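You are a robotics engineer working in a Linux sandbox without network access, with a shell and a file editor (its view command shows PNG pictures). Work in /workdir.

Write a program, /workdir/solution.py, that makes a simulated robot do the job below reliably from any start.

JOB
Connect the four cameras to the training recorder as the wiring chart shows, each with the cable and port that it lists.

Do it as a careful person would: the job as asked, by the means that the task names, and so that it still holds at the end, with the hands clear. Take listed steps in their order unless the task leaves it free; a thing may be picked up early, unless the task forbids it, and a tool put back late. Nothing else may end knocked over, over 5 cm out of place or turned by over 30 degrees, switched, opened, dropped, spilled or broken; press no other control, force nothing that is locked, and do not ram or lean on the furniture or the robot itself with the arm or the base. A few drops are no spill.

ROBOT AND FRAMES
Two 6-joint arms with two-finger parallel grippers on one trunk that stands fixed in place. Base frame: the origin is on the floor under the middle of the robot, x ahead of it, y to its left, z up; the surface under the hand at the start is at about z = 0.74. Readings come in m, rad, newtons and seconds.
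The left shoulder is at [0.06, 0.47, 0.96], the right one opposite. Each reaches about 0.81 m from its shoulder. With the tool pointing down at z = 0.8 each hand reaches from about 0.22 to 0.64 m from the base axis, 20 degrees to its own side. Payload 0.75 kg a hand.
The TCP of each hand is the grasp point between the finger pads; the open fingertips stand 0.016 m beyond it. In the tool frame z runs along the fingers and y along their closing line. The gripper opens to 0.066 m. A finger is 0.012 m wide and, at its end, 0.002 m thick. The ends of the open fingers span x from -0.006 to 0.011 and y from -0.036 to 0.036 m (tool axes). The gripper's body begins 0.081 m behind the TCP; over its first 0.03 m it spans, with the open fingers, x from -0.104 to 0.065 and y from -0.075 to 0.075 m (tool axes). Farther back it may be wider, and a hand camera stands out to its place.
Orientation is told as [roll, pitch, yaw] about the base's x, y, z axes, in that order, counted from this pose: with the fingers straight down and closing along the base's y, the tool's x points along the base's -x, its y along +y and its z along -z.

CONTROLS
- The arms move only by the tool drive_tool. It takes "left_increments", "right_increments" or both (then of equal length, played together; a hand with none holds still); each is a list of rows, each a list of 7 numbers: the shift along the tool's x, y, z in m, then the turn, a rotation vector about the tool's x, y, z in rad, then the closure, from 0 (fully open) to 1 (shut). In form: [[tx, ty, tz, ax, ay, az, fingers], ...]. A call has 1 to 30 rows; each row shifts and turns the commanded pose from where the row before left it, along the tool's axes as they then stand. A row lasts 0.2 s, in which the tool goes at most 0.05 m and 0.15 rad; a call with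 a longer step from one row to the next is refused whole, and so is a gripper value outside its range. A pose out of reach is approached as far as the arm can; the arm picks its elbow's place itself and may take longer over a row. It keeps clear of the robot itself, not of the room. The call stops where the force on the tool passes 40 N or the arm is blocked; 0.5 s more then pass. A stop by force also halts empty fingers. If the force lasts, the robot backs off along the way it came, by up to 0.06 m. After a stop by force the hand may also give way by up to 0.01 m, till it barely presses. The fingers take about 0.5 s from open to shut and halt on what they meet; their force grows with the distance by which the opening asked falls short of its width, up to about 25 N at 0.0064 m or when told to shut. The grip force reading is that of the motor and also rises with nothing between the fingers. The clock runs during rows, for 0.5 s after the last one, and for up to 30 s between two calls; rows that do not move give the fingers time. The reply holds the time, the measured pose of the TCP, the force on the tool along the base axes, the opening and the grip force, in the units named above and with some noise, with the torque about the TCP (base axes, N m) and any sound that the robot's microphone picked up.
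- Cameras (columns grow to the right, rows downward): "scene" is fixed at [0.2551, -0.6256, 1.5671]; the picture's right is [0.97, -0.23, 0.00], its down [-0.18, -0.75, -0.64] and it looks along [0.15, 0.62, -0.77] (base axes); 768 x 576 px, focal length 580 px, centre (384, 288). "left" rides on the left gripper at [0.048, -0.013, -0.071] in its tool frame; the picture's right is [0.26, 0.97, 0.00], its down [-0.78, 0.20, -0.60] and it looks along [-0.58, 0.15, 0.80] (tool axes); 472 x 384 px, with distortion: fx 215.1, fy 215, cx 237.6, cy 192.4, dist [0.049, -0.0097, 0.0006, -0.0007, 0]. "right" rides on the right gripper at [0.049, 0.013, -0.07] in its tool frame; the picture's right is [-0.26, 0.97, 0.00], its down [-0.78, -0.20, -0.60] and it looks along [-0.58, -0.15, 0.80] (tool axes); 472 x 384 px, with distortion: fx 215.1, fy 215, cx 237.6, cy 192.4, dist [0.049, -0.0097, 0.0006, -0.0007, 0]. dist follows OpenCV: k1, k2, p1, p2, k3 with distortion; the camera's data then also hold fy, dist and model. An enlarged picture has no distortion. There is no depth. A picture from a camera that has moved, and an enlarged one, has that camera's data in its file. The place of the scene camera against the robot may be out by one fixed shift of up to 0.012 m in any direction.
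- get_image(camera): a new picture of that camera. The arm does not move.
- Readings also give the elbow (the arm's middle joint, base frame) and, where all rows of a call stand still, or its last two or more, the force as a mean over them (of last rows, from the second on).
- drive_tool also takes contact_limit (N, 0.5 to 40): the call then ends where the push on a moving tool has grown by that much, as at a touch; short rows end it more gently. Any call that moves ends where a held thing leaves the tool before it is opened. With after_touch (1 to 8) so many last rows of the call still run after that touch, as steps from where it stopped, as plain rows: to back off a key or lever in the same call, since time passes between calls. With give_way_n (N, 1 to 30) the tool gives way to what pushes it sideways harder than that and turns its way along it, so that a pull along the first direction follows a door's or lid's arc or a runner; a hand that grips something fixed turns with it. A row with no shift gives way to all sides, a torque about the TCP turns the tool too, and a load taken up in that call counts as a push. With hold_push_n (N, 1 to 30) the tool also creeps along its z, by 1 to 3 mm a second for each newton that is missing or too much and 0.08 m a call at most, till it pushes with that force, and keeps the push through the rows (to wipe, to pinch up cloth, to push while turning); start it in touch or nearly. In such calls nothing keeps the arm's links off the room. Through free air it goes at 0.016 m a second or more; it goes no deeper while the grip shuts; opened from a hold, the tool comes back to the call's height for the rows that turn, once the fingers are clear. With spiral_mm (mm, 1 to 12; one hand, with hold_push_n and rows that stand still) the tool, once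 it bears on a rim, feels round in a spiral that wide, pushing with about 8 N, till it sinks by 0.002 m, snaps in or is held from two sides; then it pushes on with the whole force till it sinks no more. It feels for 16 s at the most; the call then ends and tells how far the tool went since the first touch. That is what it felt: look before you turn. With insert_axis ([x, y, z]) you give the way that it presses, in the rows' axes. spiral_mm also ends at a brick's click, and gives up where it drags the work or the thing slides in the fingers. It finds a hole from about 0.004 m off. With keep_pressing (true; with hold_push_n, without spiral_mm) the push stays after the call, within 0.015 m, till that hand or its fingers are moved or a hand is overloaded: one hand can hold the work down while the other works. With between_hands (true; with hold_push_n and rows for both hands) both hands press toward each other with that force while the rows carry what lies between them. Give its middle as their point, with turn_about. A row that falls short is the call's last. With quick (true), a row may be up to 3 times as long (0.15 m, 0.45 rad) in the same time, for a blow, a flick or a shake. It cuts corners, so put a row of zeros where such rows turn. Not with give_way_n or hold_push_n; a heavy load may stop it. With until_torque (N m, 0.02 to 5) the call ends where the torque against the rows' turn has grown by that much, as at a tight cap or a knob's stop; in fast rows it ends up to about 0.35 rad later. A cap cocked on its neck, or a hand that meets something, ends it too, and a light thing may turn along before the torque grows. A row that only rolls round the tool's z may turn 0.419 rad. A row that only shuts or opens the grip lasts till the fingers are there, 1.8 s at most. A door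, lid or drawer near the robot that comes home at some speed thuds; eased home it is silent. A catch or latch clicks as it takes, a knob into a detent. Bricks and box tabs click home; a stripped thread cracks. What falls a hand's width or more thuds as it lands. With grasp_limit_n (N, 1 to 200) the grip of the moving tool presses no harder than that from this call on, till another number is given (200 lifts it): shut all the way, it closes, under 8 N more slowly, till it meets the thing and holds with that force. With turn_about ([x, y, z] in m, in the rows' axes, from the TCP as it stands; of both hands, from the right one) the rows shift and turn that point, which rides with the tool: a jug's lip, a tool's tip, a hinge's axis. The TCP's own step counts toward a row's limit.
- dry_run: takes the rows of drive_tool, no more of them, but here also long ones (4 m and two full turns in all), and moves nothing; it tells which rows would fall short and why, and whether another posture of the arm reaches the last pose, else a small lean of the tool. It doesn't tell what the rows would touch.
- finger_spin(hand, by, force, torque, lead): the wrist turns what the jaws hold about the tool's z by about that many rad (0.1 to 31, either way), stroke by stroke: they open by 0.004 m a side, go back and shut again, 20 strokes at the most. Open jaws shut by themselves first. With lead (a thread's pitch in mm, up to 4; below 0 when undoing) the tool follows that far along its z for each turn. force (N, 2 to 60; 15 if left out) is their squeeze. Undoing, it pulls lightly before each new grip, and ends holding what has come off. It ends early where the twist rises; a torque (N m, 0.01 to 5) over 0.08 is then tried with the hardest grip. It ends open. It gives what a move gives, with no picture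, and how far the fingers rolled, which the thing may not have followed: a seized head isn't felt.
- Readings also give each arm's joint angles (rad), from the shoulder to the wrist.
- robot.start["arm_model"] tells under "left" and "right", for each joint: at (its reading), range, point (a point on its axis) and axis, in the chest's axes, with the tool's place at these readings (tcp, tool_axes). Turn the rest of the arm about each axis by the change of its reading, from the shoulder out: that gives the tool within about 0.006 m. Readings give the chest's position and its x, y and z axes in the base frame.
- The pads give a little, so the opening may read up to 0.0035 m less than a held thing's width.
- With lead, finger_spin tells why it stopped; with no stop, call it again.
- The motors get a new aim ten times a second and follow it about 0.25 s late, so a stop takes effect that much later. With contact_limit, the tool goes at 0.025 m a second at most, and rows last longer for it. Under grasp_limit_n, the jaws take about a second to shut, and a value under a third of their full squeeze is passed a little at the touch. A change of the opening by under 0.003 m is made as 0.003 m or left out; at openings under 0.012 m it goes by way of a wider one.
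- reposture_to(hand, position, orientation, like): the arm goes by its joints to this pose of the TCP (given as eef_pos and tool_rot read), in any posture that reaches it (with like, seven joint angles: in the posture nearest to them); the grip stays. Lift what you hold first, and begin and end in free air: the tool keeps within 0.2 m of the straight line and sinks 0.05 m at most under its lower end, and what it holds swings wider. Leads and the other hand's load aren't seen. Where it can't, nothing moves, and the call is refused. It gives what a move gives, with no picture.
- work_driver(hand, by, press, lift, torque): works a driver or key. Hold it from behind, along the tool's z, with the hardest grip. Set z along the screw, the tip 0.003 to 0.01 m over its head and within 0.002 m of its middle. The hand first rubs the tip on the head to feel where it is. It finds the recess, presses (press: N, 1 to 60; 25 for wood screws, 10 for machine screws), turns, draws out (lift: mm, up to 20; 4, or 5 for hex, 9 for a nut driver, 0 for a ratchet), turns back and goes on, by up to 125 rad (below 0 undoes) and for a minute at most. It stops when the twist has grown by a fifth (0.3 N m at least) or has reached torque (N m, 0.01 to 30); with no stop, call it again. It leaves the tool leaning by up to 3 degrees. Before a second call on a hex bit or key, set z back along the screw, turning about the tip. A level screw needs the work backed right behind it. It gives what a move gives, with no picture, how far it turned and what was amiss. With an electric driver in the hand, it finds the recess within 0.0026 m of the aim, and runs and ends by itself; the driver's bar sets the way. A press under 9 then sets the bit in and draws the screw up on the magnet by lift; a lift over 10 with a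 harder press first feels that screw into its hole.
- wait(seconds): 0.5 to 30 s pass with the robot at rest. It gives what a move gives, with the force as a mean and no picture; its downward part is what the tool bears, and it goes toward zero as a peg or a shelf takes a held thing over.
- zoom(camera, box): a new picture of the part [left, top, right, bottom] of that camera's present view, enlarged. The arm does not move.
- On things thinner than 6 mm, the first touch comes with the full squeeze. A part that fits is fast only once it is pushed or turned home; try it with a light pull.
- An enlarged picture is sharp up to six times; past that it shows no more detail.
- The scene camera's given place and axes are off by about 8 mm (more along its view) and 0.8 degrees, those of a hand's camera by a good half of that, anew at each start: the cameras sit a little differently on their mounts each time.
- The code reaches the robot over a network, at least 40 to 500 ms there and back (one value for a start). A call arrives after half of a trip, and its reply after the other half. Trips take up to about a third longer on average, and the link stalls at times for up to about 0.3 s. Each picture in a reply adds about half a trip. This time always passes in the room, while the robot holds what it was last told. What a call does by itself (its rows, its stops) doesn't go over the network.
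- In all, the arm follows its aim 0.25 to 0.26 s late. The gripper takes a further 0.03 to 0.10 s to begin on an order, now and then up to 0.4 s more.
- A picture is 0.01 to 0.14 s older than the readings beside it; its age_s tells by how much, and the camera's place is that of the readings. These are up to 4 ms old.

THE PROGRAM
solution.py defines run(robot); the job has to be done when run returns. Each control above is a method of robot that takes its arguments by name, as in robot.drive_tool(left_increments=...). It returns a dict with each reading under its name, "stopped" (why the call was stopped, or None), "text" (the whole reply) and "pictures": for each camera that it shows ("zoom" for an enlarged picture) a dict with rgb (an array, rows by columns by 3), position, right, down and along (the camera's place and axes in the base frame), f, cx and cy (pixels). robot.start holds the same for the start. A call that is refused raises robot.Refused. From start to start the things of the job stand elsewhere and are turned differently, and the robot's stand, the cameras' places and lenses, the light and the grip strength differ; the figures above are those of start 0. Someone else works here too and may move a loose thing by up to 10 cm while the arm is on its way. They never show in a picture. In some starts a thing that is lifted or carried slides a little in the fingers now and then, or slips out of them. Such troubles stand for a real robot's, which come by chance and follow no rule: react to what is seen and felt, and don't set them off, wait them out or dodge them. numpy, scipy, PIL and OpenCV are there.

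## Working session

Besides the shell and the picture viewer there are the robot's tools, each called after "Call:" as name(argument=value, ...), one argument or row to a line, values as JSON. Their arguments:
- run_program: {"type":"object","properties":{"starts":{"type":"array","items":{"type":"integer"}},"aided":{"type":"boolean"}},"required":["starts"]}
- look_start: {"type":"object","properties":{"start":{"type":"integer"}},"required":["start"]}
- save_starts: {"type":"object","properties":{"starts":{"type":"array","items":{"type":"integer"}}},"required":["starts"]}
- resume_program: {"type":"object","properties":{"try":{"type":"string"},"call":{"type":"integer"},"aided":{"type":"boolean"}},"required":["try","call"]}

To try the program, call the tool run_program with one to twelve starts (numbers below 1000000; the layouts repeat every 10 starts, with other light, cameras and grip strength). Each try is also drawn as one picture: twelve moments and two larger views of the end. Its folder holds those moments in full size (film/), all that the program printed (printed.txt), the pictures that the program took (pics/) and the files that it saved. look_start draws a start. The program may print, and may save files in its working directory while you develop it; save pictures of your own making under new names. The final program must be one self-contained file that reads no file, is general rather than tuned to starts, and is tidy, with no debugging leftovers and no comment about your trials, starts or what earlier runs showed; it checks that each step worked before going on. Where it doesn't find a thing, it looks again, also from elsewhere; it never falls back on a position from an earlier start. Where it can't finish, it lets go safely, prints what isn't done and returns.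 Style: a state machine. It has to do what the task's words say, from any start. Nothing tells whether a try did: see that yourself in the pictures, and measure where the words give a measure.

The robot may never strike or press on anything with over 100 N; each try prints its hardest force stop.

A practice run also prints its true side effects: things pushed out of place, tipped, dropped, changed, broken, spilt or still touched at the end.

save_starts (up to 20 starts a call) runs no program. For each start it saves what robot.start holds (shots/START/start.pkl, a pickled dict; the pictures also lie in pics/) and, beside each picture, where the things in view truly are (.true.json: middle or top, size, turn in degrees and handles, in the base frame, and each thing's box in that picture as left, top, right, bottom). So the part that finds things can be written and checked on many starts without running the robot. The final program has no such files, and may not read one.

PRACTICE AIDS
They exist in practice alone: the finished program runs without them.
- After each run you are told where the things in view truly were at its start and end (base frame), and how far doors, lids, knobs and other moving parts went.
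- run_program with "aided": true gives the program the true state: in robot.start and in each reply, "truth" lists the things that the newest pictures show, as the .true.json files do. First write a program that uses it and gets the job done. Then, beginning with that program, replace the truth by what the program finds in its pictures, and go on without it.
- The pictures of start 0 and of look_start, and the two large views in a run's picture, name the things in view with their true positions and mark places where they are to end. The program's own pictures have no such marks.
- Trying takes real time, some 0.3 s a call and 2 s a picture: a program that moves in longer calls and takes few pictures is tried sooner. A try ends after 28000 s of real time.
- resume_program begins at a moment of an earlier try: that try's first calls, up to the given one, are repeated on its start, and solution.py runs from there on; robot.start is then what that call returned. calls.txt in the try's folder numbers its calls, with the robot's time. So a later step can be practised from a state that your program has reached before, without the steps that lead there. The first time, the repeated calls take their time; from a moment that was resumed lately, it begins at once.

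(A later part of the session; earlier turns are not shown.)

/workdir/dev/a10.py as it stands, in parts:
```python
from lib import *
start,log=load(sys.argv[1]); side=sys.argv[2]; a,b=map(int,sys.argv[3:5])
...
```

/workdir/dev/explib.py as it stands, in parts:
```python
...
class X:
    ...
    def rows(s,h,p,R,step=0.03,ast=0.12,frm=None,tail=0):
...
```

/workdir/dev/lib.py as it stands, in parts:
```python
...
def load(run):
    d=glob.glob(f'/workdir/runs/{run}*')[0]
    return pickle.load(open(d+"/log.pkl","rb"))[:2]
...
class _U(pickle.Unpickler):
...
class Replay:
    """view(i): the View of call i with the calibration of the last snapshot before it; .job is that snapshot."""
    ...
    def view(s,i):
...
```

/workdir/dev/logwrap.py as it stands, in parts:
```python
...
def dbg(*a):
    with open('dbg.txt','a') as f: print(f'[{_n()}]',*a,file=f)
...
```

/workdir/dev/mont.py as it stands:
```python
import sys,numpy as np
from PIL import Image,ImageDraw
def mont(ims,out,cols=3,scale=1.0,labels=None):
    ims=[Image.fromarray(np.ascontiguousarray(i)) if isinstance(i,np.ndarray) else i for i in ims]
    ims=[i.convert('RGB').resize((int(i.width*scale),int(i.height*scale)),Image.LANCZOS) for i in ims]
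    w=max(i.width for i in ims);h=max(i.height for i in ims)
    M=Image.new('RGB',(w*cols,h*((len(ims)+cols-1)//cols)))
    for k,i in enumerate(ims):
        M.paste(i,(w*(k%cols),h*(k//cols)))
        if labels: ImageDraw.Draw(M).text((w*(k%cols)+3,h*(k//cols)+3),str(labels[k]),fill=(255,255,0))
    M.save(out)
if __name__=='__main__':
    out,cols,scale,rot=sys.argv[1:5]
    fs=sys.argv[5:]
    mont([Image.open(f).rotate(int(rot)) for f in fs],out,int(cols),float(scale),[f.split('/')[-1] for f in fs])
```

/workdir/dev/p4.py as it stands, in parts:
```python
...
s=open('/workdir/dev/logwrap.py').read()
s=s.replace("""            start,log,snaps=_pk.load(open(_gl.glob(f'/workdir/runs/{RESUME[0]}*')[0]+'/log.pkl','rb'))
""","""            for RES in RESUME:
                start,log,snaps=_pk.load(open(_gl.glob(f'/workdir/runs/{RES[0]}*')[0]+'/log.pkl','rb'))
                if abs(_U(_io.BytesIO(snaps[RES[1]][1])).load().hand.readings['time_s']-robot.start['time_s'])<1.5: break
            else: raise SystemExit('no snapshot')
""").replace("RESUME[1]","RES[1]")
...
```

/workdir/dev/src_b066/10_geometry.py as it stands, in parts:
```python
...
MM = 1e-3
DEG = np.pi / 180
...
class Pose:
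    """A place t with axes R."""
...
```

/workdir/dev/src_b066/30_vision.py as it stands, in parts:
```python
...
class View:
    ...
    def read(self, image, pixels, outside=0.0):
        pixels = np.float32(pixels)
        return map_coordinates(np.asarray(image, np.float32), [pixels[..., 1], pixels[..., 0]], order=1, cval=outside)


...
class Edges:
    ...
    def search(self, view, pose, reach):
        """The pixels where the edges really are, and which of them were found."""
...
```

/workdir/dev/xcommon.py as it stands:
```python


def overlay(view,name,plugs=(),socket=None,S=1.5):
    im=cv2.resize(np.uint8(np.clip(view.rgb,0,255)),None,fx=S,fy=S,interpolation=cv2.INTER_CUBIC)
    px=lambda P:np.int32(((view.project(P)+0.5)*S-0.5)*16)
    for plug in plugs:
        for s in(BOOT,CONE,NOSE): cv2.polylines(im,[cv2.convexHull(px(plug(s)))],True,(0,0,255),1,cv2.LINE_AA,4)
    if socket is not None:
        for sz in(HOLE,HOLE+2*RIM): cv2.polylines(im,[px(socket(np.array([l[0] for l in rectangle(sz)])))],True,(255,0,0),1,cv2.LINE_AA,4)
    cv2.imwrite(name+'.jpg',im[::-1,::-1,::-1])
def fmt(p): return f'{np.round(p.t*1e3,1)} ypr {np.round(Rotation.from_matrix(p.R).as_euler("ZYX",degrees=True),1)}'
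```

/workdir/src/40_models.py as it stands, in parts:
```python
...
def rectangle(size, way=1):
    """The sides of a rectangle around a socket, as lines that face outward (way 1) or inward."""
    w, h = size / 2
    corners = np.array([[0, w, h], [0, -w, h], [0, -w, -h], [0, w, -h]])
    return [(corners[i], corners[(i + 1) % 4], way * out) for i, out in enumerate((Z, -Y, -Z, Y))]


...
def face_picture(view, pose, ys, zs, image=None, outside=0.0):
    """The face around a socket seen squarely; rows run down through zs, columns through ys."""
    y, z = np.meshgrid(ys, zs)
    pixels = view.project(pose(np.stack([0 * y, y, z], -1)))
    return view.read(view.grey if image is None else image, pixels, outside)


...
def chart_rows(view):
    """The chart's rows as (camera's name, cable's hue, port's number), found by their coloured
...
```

View /tmp/m1.png

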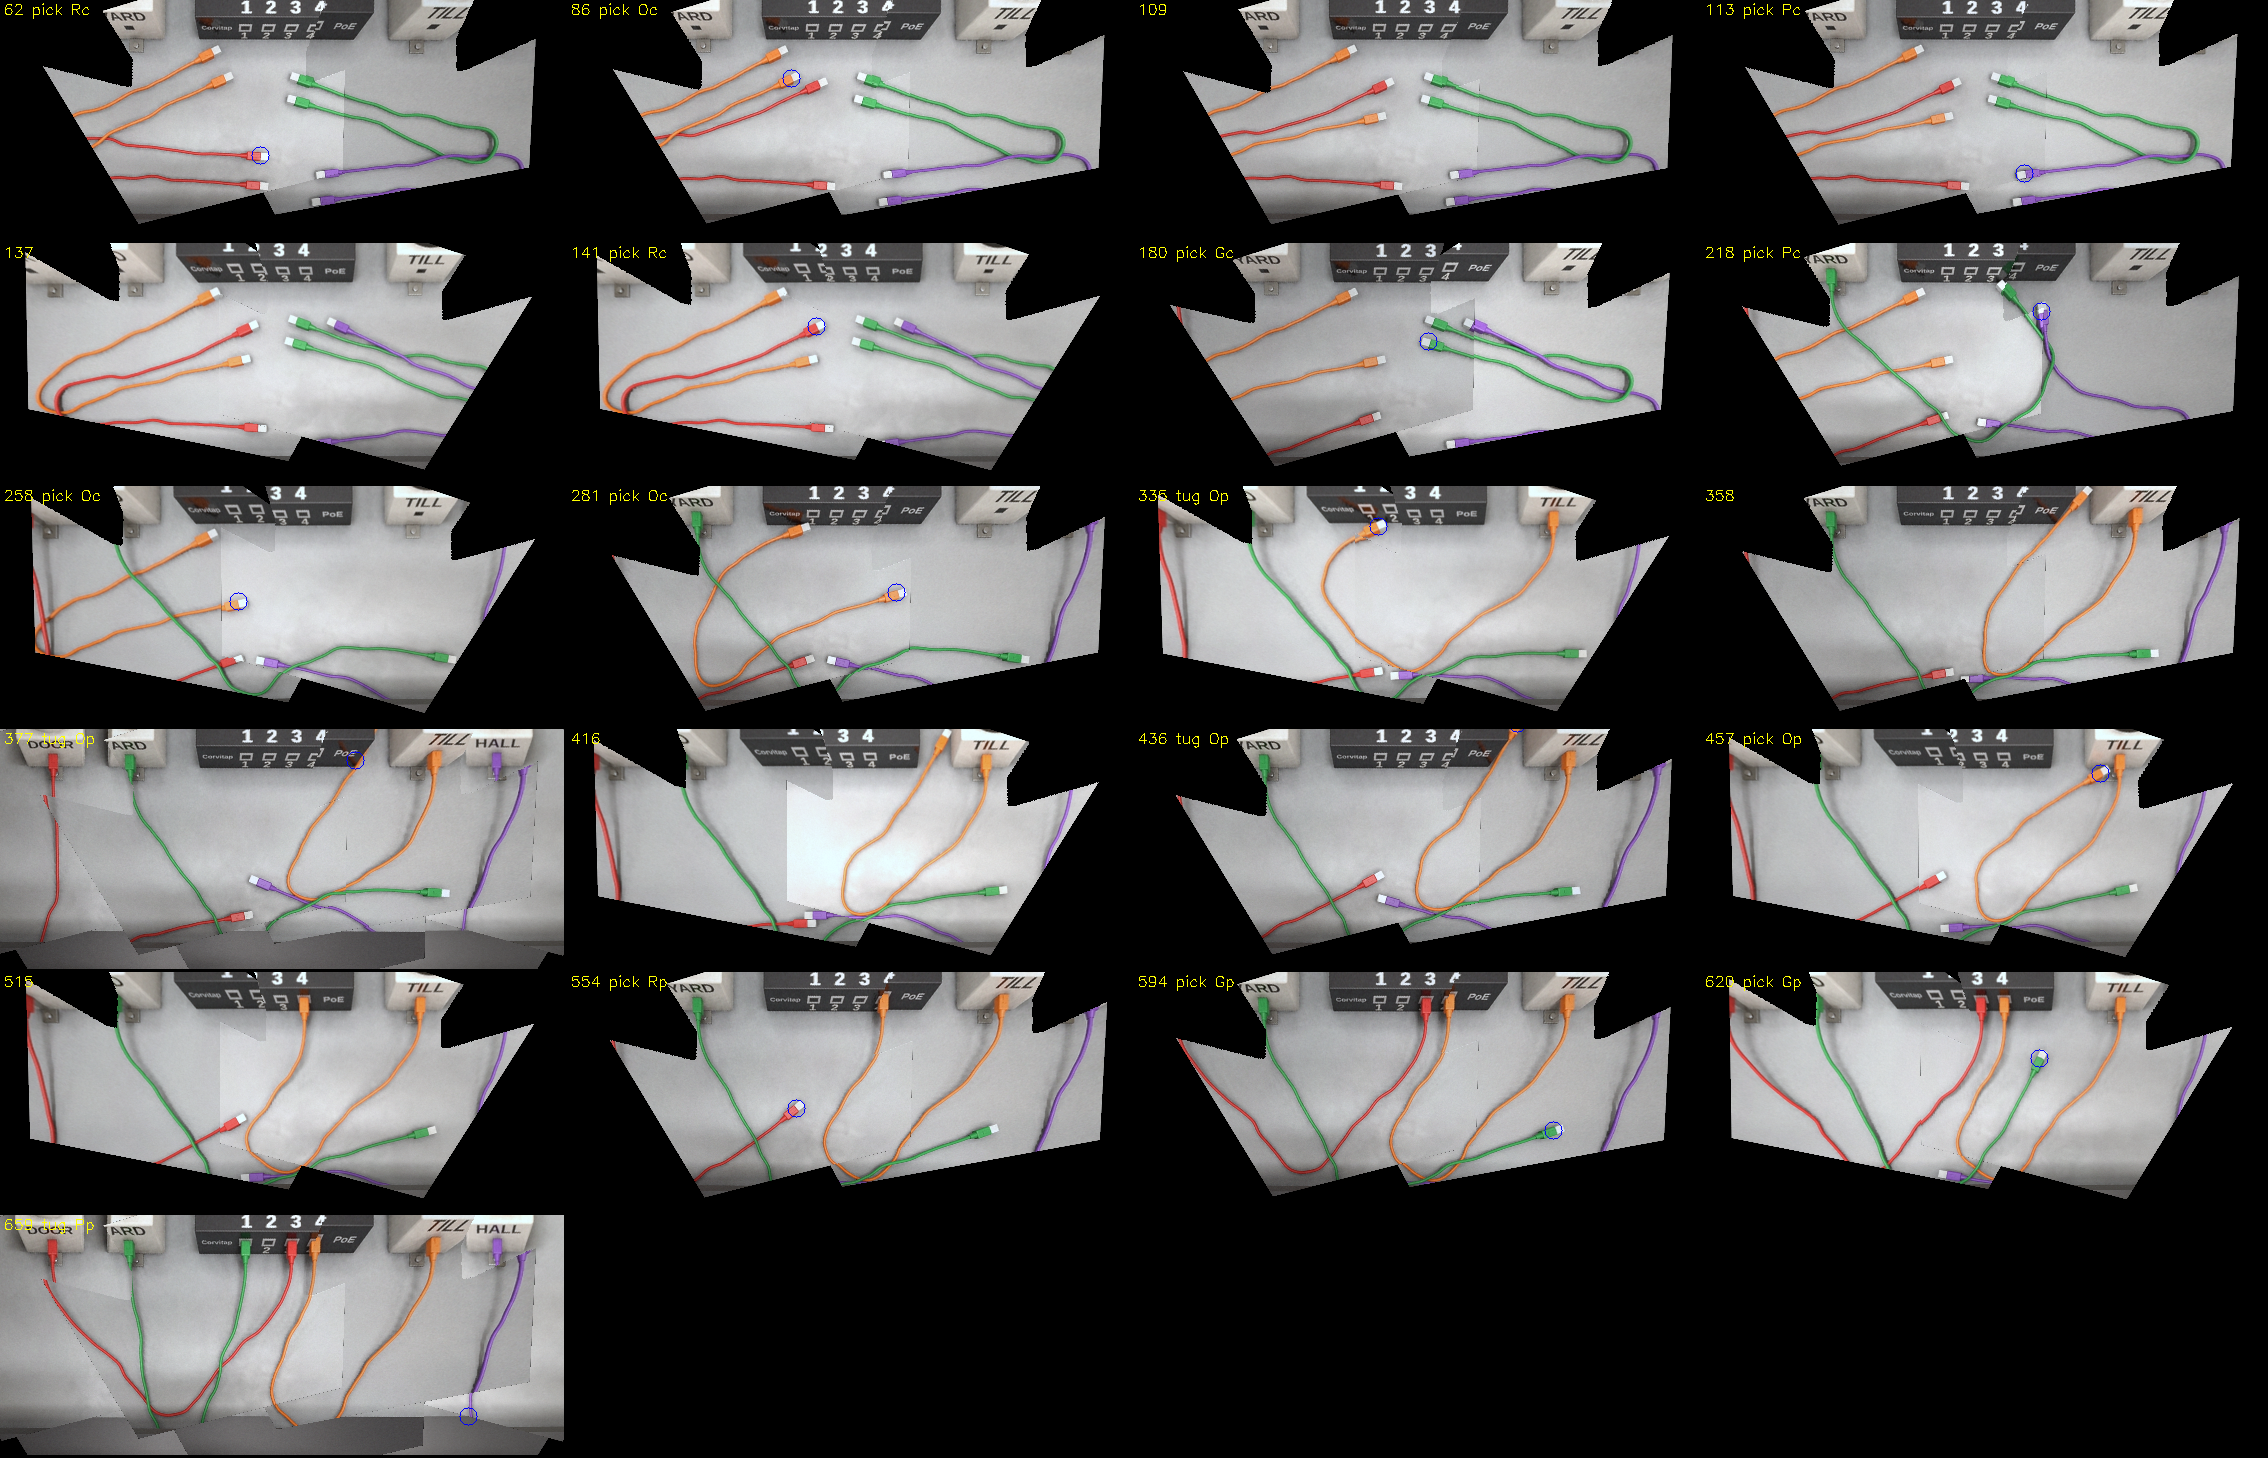

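View /tmp/m.png

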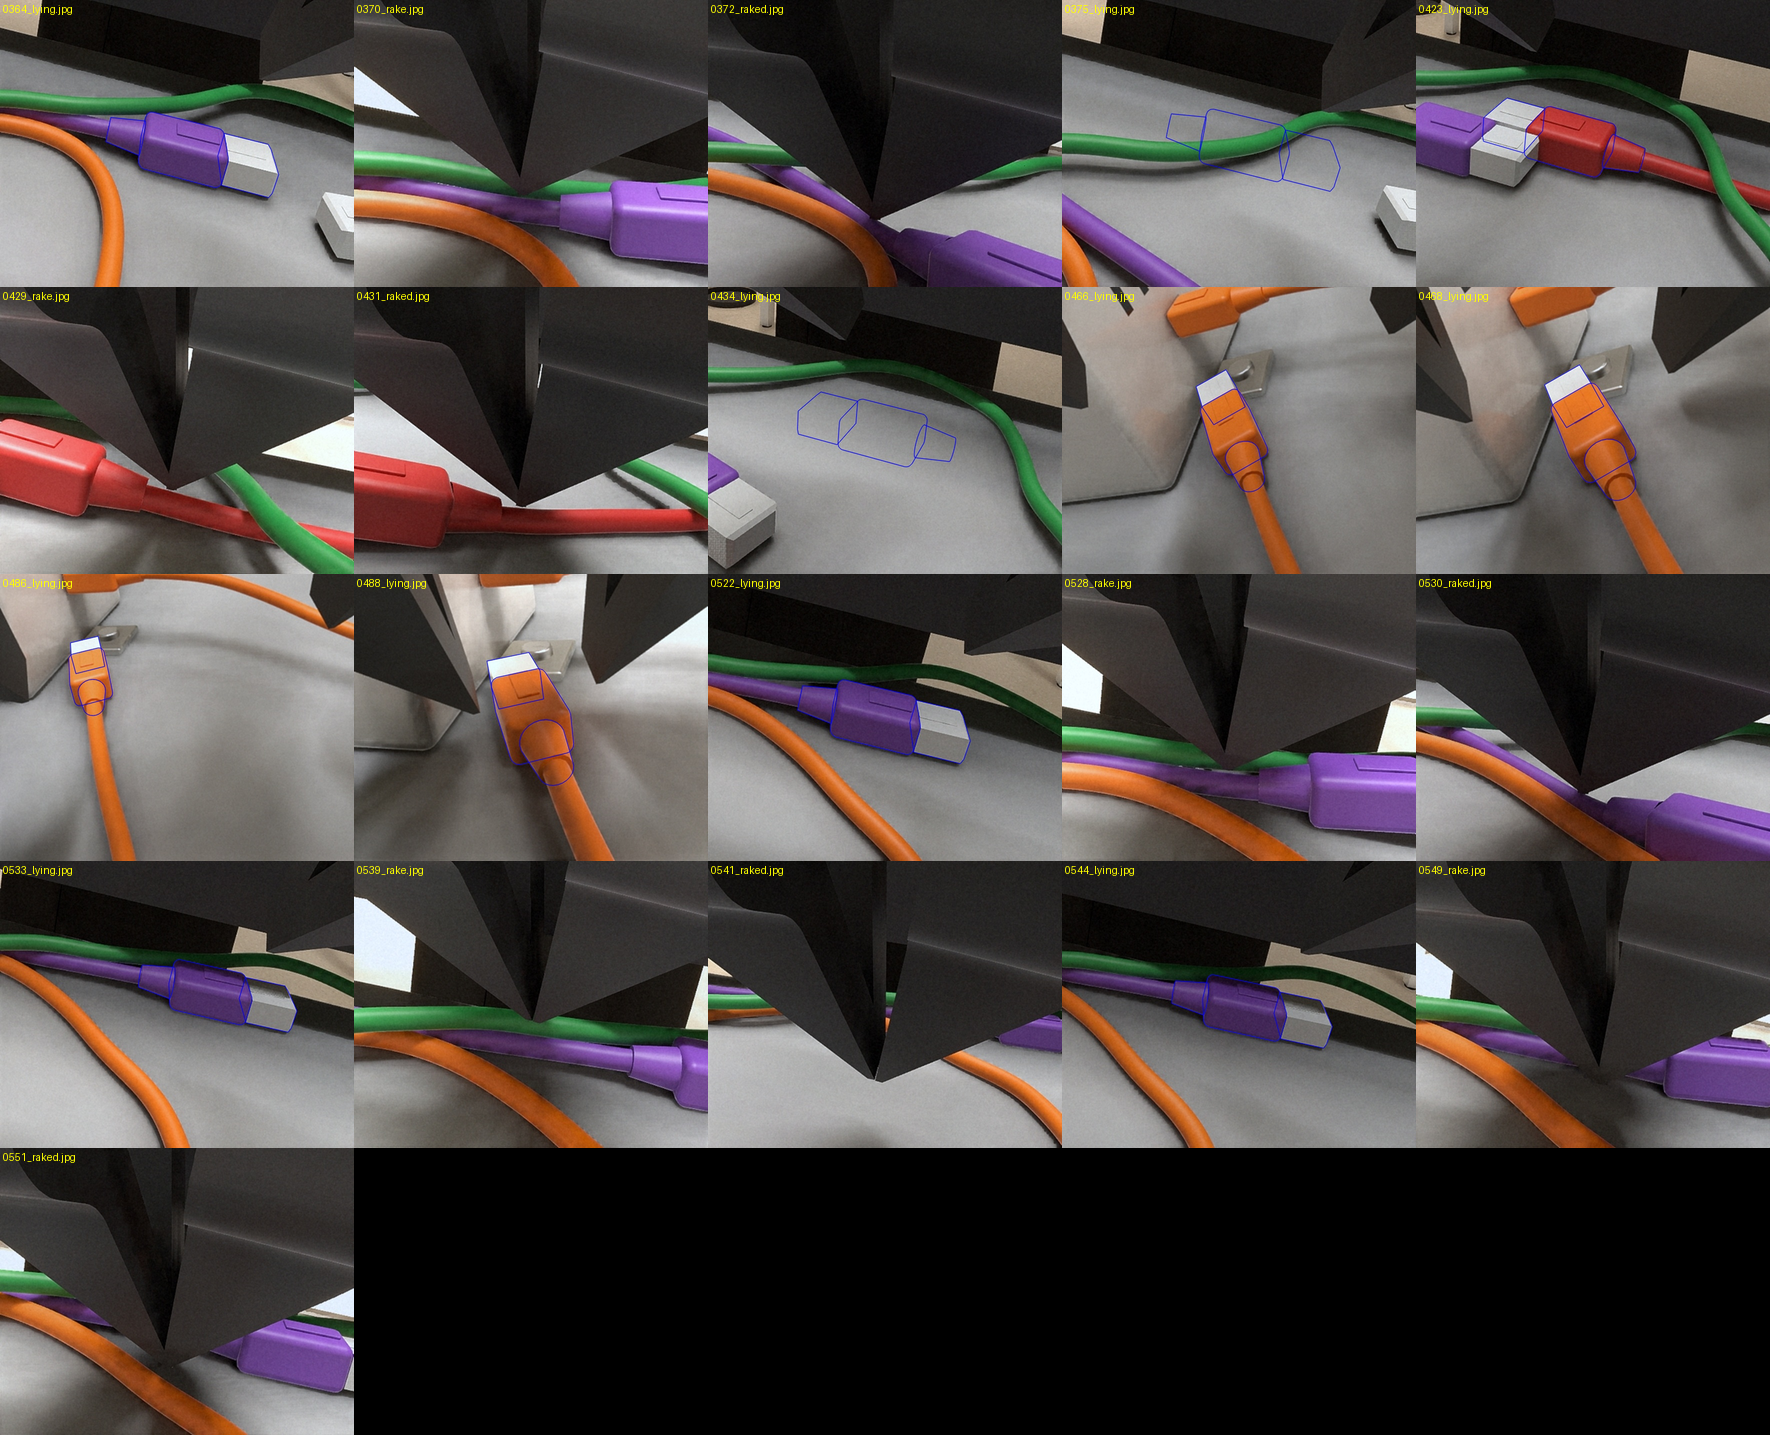

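```bash
cd /workdir; cat > /tmp/c305.py <<'E'
import sys; sys.path.insert(0,'dev')
from lib import *
R=Replay('067_start305')
ims=[]
for i in (10,12,15,17,34):
    v=R.view(i); ims.append(cv2.resize(np.uint8(np.clip(v.rgb,0,255))[...,::-1],(590,480)))
job=_U(_io.BytesIO(R.snaps[15][1])).load() if 15 in R.snaps else R.job
marks=[np.uint8(np.clip(128+s.mark.reshape(24,64)*1500,0,255)) for s in job.sockets]
m=cv2.resize(np.vstack([np.hstack(marks[i:i+2]) for i in range(0,8,2)]),(590,480))
ims.append(cv2.cvtColor(m,cv2.COLOR_GRAY2BGR))
cv2.imwrite('/tmp/m.png',np.vstack([np.hstack(ims[:3]),np.hstack(ims[3:])]))
E
sed -i 's/^from lib import \*/from lib import *\nfrom lib import _U,_io/' /tmp/c305.py; python3 /tmp/c305.py; sed -n 225,322p src/40_models.py
```

```text
# A socket's frame lies in the middle of its mouth: x into it, z up.
HOLE, RIM, FRAME = np.array([12.9, 9.05]) * MM, 0.84 * MM, np.array([19.7, 18.15]) * MM
SOCKET_Z = TABLE_Z + 32 * MM


def rectangle(size, way=1):
    """The sides of a rectangle around a socket, as lines that face outward (way 1) or inward."""
    w, h = size / 2
    corners = np.array([[0, w, h], [0, -w, h], [0, -w, -h], [0, w, -h]])
    return [(corners[i], corners[(i + 1) % 4], way * out) for i, out in enumerate((Z, -Y, -Z, Y))]


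def socket_model(framed, hidden):
    def model(view, pose):
        points, normals, scale = straight_edges(view, pose, rectangle(HOLE + RIM), hidden)
        groups = [Edges(points, normals, view.grey, 2, twin=scale * RIM / 2)]
        if framed:
            points, normals, _ = straight_edges(view, pose, rectangle(FRAME, -1), hidden)
            groups.append(Edges(points, normals, view.grey, 4))
        return groups
    return model


def face_picture(view, pose, ys, zs, image=None, outside=0.0):
    """The face around a socket seen squarely; rows run down through zs, columns through ys."""
    y, z = np.meshgrid(ys, zs)
    pixels = view.project(pose(np.stack([0 * y, y, z], -1)))
    return view.read(view.grey if image is None else image, pixels, outside)


def masked_match(image, seen, template):
    """Normalised correlation over the seen pixels alone, and the share of the template that they cover."""
    def total(a, b):
        return cv2.matchTemplate(np.float32(a), np.float32(b), cv2.TM_CCORR).astype(float)

    image, ones = (image - image[seen].mean()) * seen if seen.any() else image * 0, np.ones_like(template)
    count = np.maximum(total(seen, ones), 1)
    a, b = total(image, ones), total(seen, template)
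    spread = (total(image ** 2, ones) - a ** 2 / count + 4 * count) * (total(seen, template ** 2) - b ** 2 / count)
    match = (total(image, template) - a * b / count) / np.sqrt(np.maximum(spread, 1e-3))
    return match, count / template.size


def match_sockets(view, pose, framed, hidden, reach, pitch=0.3 * MM):
    """Slide a socket's pattern over the face by up to reach (sideways, up and down):
    the places where it matches as (score, pose), the best first."""
    half = int(12 * MM / pitch)
    ys, zs = (np.arange(half + int(r / pitch), -half - int(r / pitch) - 1, -1) * pitch for r in reach)
    y, z = np.abs(np.meshgrid(*[np.arange(-half, half + 1) * pitch] * 2))

    def within(size):
        return (y < size[0] / 2) & (z < size[1] / 2)

    template = (within(FRAME) | (not framed)) - 0.5 * within(HOLE + 2 * RIM) - 0.5 * within(HOLE)
    match, cover = masked_match(face_picture(view, pose, ys, zs),
                                face_picture(view, pose, ys, zs, hidden, 1) < 0.01, template)
    score = np.float32(match * np.minimum(cover / 0.4, 1))
    peaks = np.argwhere((score > 0.55) & (score >= cv2.dilate(score, np.ones((half, half)))))
    places = [(score[r, c], pose @ Pose([0, ys[c + half], zs[r + half]])) for r, c in peaks]
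    return sorted(places, key=lambda place: -place[0])


# ---------------------------------------------------------------- writing

def lettering(ink, rows, columns):
    """The letters whose middles lie within those rows and columns of an ink picture, cut out and
    brought to a standard size; None if there are none or some may be hidden (not a number)."""
    unknown, zone = np.isnan(ink), np.s_[rows[0]:rows[1], columns[0]:columns[1]]
    if unknown[zone].mean() > 0.5:
        return None
    ground, peak = np.nanpercentile(ink[zone], [40, 98])
    if peak - ground < 25:
        return None
    ink = np.clip(np.nan_to_num((ink - ground) / (peak - ground)), 0, 1)
    _, labels, boxes, middles = cv2.connectedComponentsWithStats(np.uint8(ink > 0.5))
    height = rows[1] - rows[0]
    chosen = [k for k in range(1, len(boxes)) if boxes[k, 3] > 0.4 * height
              and rows[0] < middles[k, 1] < rows[1] and columns[0] < middles[k, 0] < columns[1]]
    if not chosen:
        return None
    letters = np.isin(labels, chosen)
    x, y, w, h = cv2.boundingRect(np.uint8(letters))
    surroundings = np.pad(unknown, ((1, 1), (h // 3, h // 3)))[y:y + h + 2, x:x + w + 2 * (h // 3)]
    if h > 1.5 * height or surroundings.any() or min(x, y, ink.shape[1] - x - w, ink.shape[0] - y - h) == 0:
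        return None
    cut = cv2.resize((ink * grow(letters, 1))[y:y + h, x:x + w], (64, 24), interpolation=cv2.INTER_AREA)
    cut = cv2.GaussianBlur(cut, (0, 0), 1.2).ravel()
    return unit(cut - cut.mean())


def socket_mark(view, pose, framed):
    """The number under a recorder's port, or the name over a camera's."""
    ys, zs = np.arange(120, -120, -1) * 0.4 * MM, (np.arange(40, -40, -1) * 0.4 + (-20 if framed else 25)) * MM
    face = face_picture(view, pose, ys, zs, np.where(view.fingers, np.nan, view.grey), np.nan)
    if framed:
        return lettering(face[14:], (6, 46), (95, 145))
    return lettering(255 - face, (15, 65), (15, 225))
```

View /tmp/m.png

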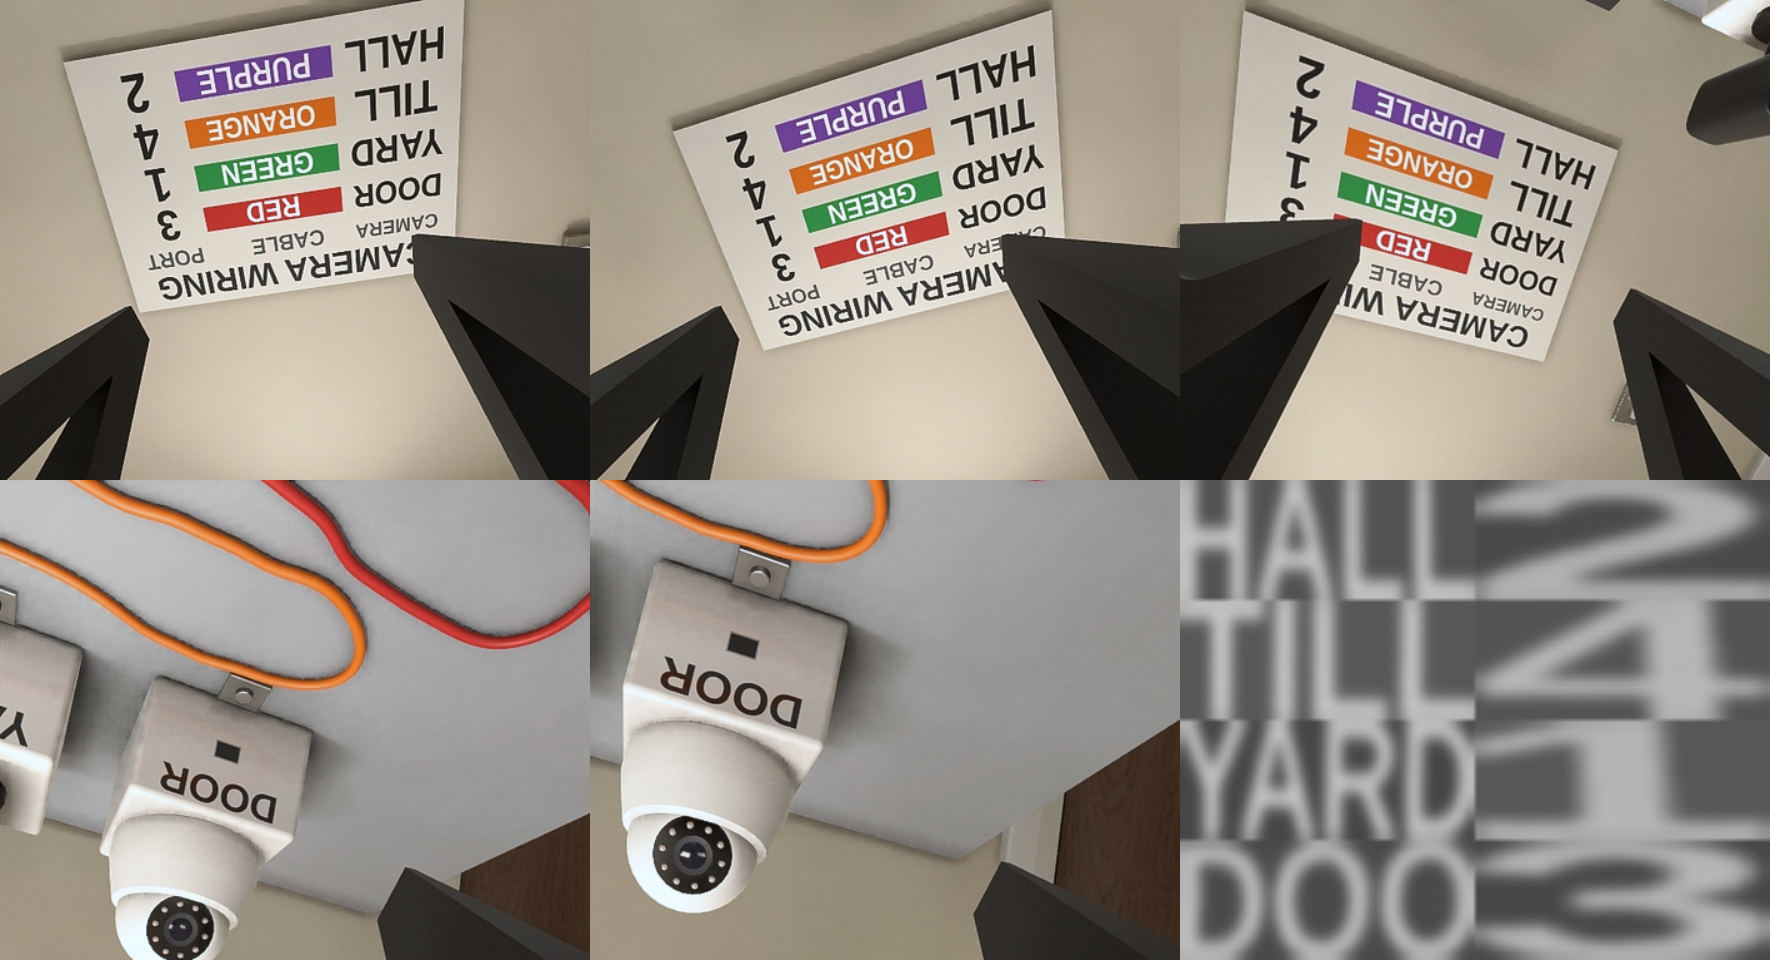

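```bash
cd /workdir; cat > /tmp/c305.py <<'E'
import sys; sys.path.insert(0,'dev')
from lib import *
import lib
R=Replay('067_start305')
out=[]
orig=lib.lettering
def spy(ink,rows,cols):
    r=orig(ink,rows,cols)
    im=np.uint8(np.clip(np.nan_to_num(ink,nan=128),0,255)); im=cv2.cvtColor(im,cv2.COLOR_GRAY2BGR)
    cv2.rectangle(im,(cols[0],rows[0]),(cols[1],rows[1]),(0,255,0) if r is not None else (0,0,255),1)
    out.append(cv2.resize(im,(138*3,64*3))); return r
lib.chart_rows.__globals__['lettering']=spy
for i in (10,12,15):
    v=R.view(i); n=len(out); rows,sl=chart_rows(v); print(i,len(rows),np.round(np.array(sl)/DEG,1),len(out)-n)
out+=[out[0]*0]*(-len(out)%4)
cv2.imwrite('/tmp/m.png',np.vstack([np.hstack(out[i:i+4]) for i in range(0,len(out),4)]))
E
python3 /tmp/c305.py
```

```text
10 4 [0.5 0.5 0.  0. ] 8
12 4 [0. 0. 0. 0.] 8
15 3 [0. 0. 0. 0.] 8
```

View /tmp/m.png

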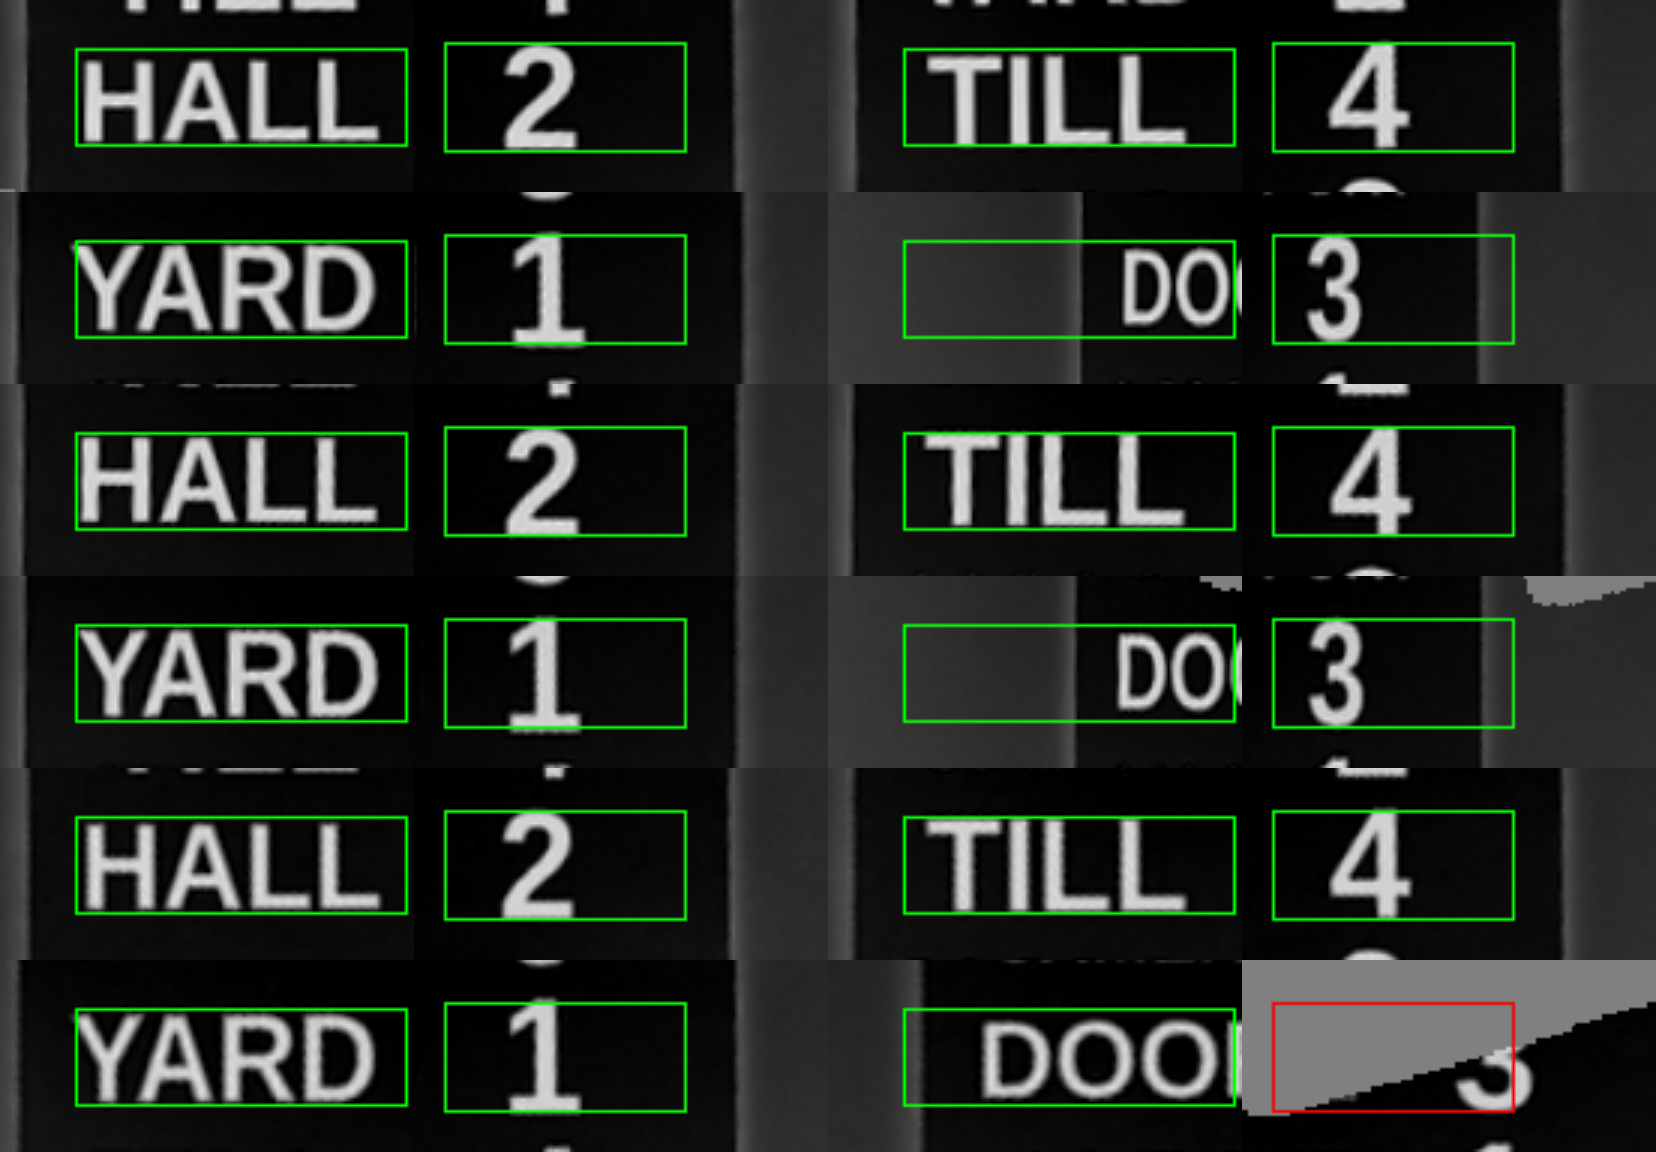

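```bash
cd /workdir; cat > /tmp/c305.py <<'E'
import sys; sys.path.insert(0,'dev')
from lib import *
R=Replay('067_start305')
out=[]
for i in (10,12,15):
    view=R.view(i)
    wall, marks = Pose(view.camera.t + X * 0.4), np.arange(420, -420, -1) * MM
    rgb=np.dstack([face_picture(view, wall, marks, marks, np.where(view.fingers, np.nan, view.rgb[..., k]), np.nan) for k in range(3)])
    colour = np.nan_to_num(np.ptp(rgb / np.nanmedian(rgb / rgb.mean(2, keepdims=True), (0, 1)), axis=2))
    th=0.25 * np.nanmedian(rgb.max(2)); print(th)
    strong=colour>th
    ys,xs=np.nonzero(cv2.erode(np.uint8(strong),np.ones((5,5)))); cy,cx=int(np.median(ys)),int(np.median(xs))
    sl=np.s_[max(cy-110,0):cy+110,max(cx-200,0):cx+130]
    a=np.uint8(np.clip(np.nan_to_num(rgb),0,255))[...,::-1][sl]; b=cv2.cvtColor(np.uint8(np.clip(colour/th*100,0,200)+55*strong),cv2.COLOR_GRAY2BGR)[sl]
    out.append(np.hstack([cv2.resize(x,(660,440),interpolation=0) for x in (a,b)]))
cv2.imwrite('/tmp/m.png',np.vstack(out))
E
python3 /tmp/c305.py; cat dev/ch2.py dev/ch3.py | cut -c1-220
```

```text
49.69299
49.59979
45.52942
exec(open('/workdir/dev/lib.py').read())
from multiprocessing import Pool
import re
def one(d):
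    run=d.split('/')[-1]
    try:
        L=[(int(l[1:l.index(']')]),l) for l in open(d+'/dbg.txt') if re.match(r'\[\d+\] chart',l)]
        if not L: return None
        vs,H=views(run)
    except Exception as e: return None
    out=[]
    for i,side,f in vs:
        if i in [n for n,_ in L]:
            v=f(); out.append((v.rgb.astype(np.float16),v.camera.t,v.camera.R,v.f,v.centre,v.fingers))
    return run,out
ds=[d for d in sorted(glob.glob('/workdir/runs/0*')) if d.split('/')[-1][:3] in('030','033','036','039','045','050','051','054','055') and os.path.exists(d+'/log.pkl')]
with Pool(6) as p: R=[r for r in p.map(one,ds) if r]
pickle.dump(R,open('/tmp/charts.pkl','wb')); print(len(R),sum(len(o) for _,o in R))
exec(open('/workdir/dev/lib.py').read())
R=pickle.load(open('/tmp/charts.pkl','rb'))
tot=0; ref={}; sims=[]; per=[]
for run,out in R:
    cnt=[]
    for rgb,t,Rm,f,c,fing in out:
        v=View.__new__(View); v.rgb=np.float32(rgb); v.camera=Pose(t,Rm); v.f=f; v.centre=c; v.fingers=fing; v.size=np.array(fing.shape[::-1])
        rows,sl=chart_rows(v); cnt.append(f'{len(rows)}/{len(sl)}'); tot+=len(rows)
        for name,hue,num in rows:
            k=min(COLOUR_NAMES,key=lambda n:abs(wrap(COLOUR_NAMES[n]*DEG-hue)))
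            ref.setdefault(k,[]).append((run,name,num,hue))
    per.append(run[-3:]+':'+','.join(cnt))
print(tot,' '.join(per))
for k,L in ref.items():
    m=unit(np.median([x[1] for x in L],0)); n=unit(np.median([x[2] for x in L],0))
    s=np.array([x[1]@m for x in L]); u=np.array([x[2]@n for x in L])
    print(k,len(L),'name min',np.sort(s)[:5].round(2).tolist(),'num min',np.sort(u)[:4].round(2).tolist(),'hue',np.percentile([x[3]/DEG for x in L],[0,50,100]))
```

View /tmp/m.png

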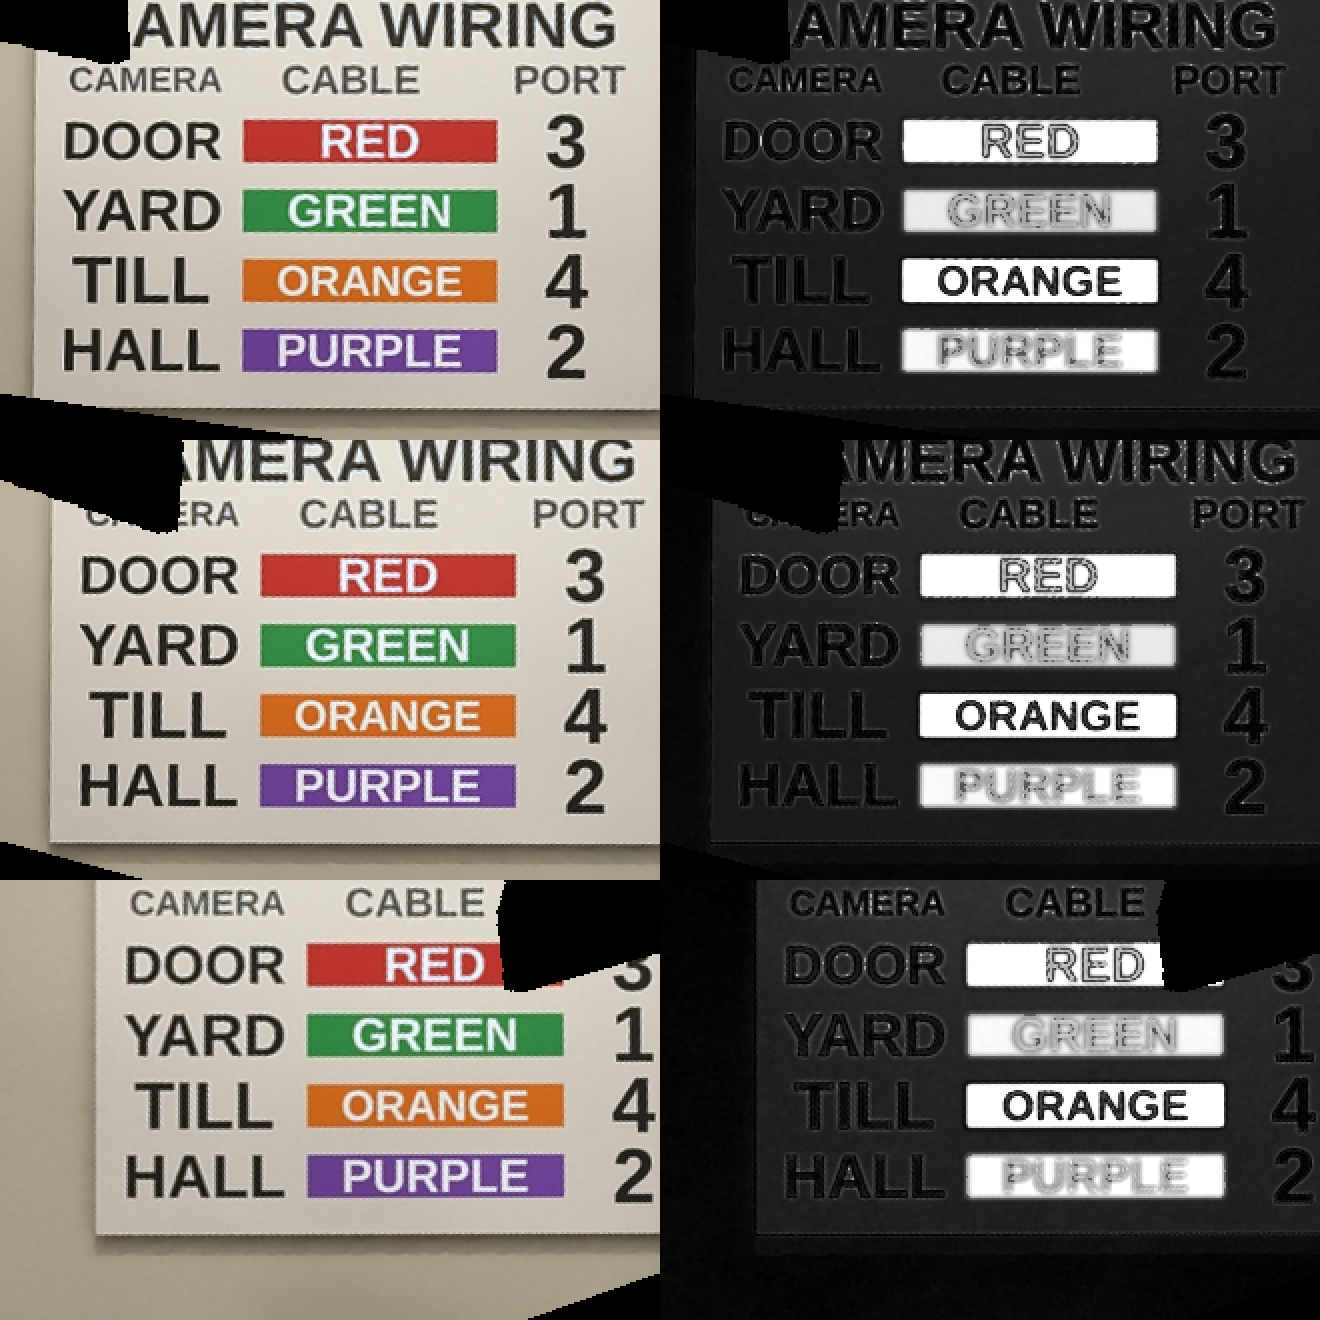

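```bash
cd /workdir; cat > dev/ch2.py <<'E'
import sys; sys.path.insert(0,'/workdir/dev')
from lib import *
from multiprocessing import Pool
import re
def one(d):
    run=d.split('/')[-1]; out=[]
    try:
        R=Replay(run)
        for i,l in R.lines:
            if l.startswith('chart '):
                v=R.view(i); out.append((v.rgb.astype(np.float16),v.camera.t,v.camera.R,v.f,v.centre,v.fingers))
    except Exception as e: return None
    return (run,out) if out else None
ds=[d for d in sorted(glob.glob('/workdir/runs/0*')) if d.split('/')[-1][:3]>='054' and os.path.exists(d+'/log.pkl')]
with Pool(4) as p: R=[r for r in p.map(one,ds,1) if r]
pickle.dump(R,open('/tmp/charts.pkl','wb')); print(len(R),sum(len(o) for _,o in R))
E
time python3 dev/ch2.py; python3 dev/ch3.py | cut -c1-1500; sed -n 1,12p dev/lib.py | cut -c1-200; sed -n 30,36p dev/lib.py | cut -c1-200
```

```text
Still running in the background as job /tmp/bash_jobs.1000/1e8a9117eb42 (pid 11115).
```

```bash
cd /workdir; cat > dev/expo.py <<'E'
import glob,re,sys
for d in sorted((d for d in glob.glob('/workdir/runs/0*') if d.split('/')[-1][:3]>='065'),key=lambda d:(d[-1],d)):
    try: L=open(d+'/dbg.txt').read().split('\n')
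    except: continue
    n=0; seen={}; after=False; order=[]
    for l in L:
        m=re.search(r"## home the (\w+) cable's (\w+)",l)
        if m:
            if m[2]=='camera': n+=1
            else: order.append(m[1][0].upper())
        if n==4 and not after:
            if '] survey ' in l:
                for c,x,y in re.findall(r"\('(\w+)', [\d.]+, ([-\d.]+), ([-\d.]+)",l): seen[c[0].upper()]=(float(x),float(y))
            if seen and '##' in l: after=True
    print(d.split('/')[-1],' '.join(f"{c}{'*' if x<0.24 else ''}({x:.2f},{y:.2f})" for c,(x,y) in sorted(seen.items())),''.join(order))
E
python3 dev/expo.py
```

```text
066_start300 G(0.43,-0.07) O(0.45,-0.00) P(0.24,-0.13) R(0.28,0.23) OGRP
065_start241 G(0.42,0.25) O(0.45,-0.18) P*(0.22,-0.15) R*(0.22,0.20) OGRP
065_start251 G(0.43,0.18) O(0.44,-0.20) P*(0.22,-0.15) R*(0.22,0.20) GORP
066_start301 O(0.47,-0.13) P*(0.22,-0.16) R*(0.22,0.20) OGRP
066_start311 G(0.45,0.10) O(0.44,-0.20) P*(0.22,-0.16) R*(0.22,0.20) OGRP
067_start321 G(0.45,0.22) O(0.45,-0.18) P*(0.23,-0.15) R*(0.22,0.20) OGRP
067_start331 G(0.34,0.06) O(0.46,-0.04) P*(0.22,-0.16) R*(0.22,0.20) OGRP
066_start302 G(0.41,-0.06) O(0.41,-0.02) P(0.27,-0.26) R(0.25,0.22) OGPR
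067_start312 G(0.41,-0.12) O(0.38,-0.04) P(0.27,-0.26) R(0.25,0.23) GOPR
065_start243 G(0.27,-0.27) O(0.46,0.05) P(0.24,0.02) R(0.25,0.09) ORGP
065_start253 G(0.25,-0.26) O(0.46,0.08) P(0.25,0.01) R*(0.21,0.07) OPRG
066_start303 G(0.30,-0.26) O(0.46,0.07) R*(0.21,0.06) OGRP
067_start313 G(0.29,-0.27) O(0.46,0.04) R*(0.22,0.08) OGRP
067_start323 G(0.44,-0.20) O(0.41,-0.22) P(0.28,-0.07) R*(0.21,0.06) GOPR
067_start333 G(0.25,-0.27) O(0.46,0.06) P*(0.21,0.03) R*(0.22,0.07) ORG
067_start343 G*(0.21,-0.26) O(0.46,0.06) P(0.25,0.02) R*(0.21,0.07) ORPG
065_start234 G(0.45,0.02) O(0.46,0.05) P(0.25,-0.13) R(0.31,0.28) OGRP
065_start244 G(0.45,0.01) O(0.46,0.05) P(0.25,-0.13) R(0.31,0.28) OGRP
065_start254 G(0.46,0.01) O(0.46,0.05) P(0.25,-0.13) R(0.31,0.28) GORP
065_start264 O(0.46,-0.00) P(0.25,-0.12) R(0.31,0.27) ORPG
066_start304 G(0.45,0.03) O(0.46,0.07) P(0.25,-0.12) R(0.31,0.27) GORP
067_start314 G(0.45,0.02) O(0.46,0.05) P(0.25,-0.12) R(0.31,0.28) OGRP
066_start305  
067_start305  GORP
067_start315 G(0.49,-0.03) O(0.49,0.03) P(0.32,-0.10) R(0.32,0.21) GOPR
066_start306 G(0.51,0.05) O(0.50,0.09) P(0.31,-0.01) R(0.35,0.24) GORP
066_start307 G(0.40,0.13) P*(0.24,-0.21) R*(0.23,0.15) GRPO
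066_start308 G(0.46,0.09) O(0.46,0.17) P(0.25,-0.09) R(0.27,0.21) GORP
065_start249 G(0.46,0.05) O(0.44,0.09) P(0.29,-0.05) R*(0.19,0.15) GOPR
065_start259 G(0.46,0.07) O(0.45,0.08) P(0.30,-0.06) OGPR
065_start269 G(0.46,0.07) O(0.45,0.09) P(0.30,-0.05) R(0.26,0.12) GOPR
065_start279 G(0.46,-0.00) O(0.45,0.04) P(0.30,-0.07) R(0.28,0.13) GOPR
066_start309 G(0.46,0.05) O(0.44,0.06) P(0.30,-0.07) R(0.26,0.11) GOPR
066_start319 G(0.46,0.06) O(0.45,0.08) P(0.29,-0.05) R(0.27,0.13) OGPR
067_start329 G(0.46,0.05) O(0.44,0.07) P(0.29,-0.09) R(0.28,0.12) OGPR
067_start339 G(0.46,0.07) O(0.45,0.08) P(0.29,-0.05) R(0.28,0.12) GOPR
```

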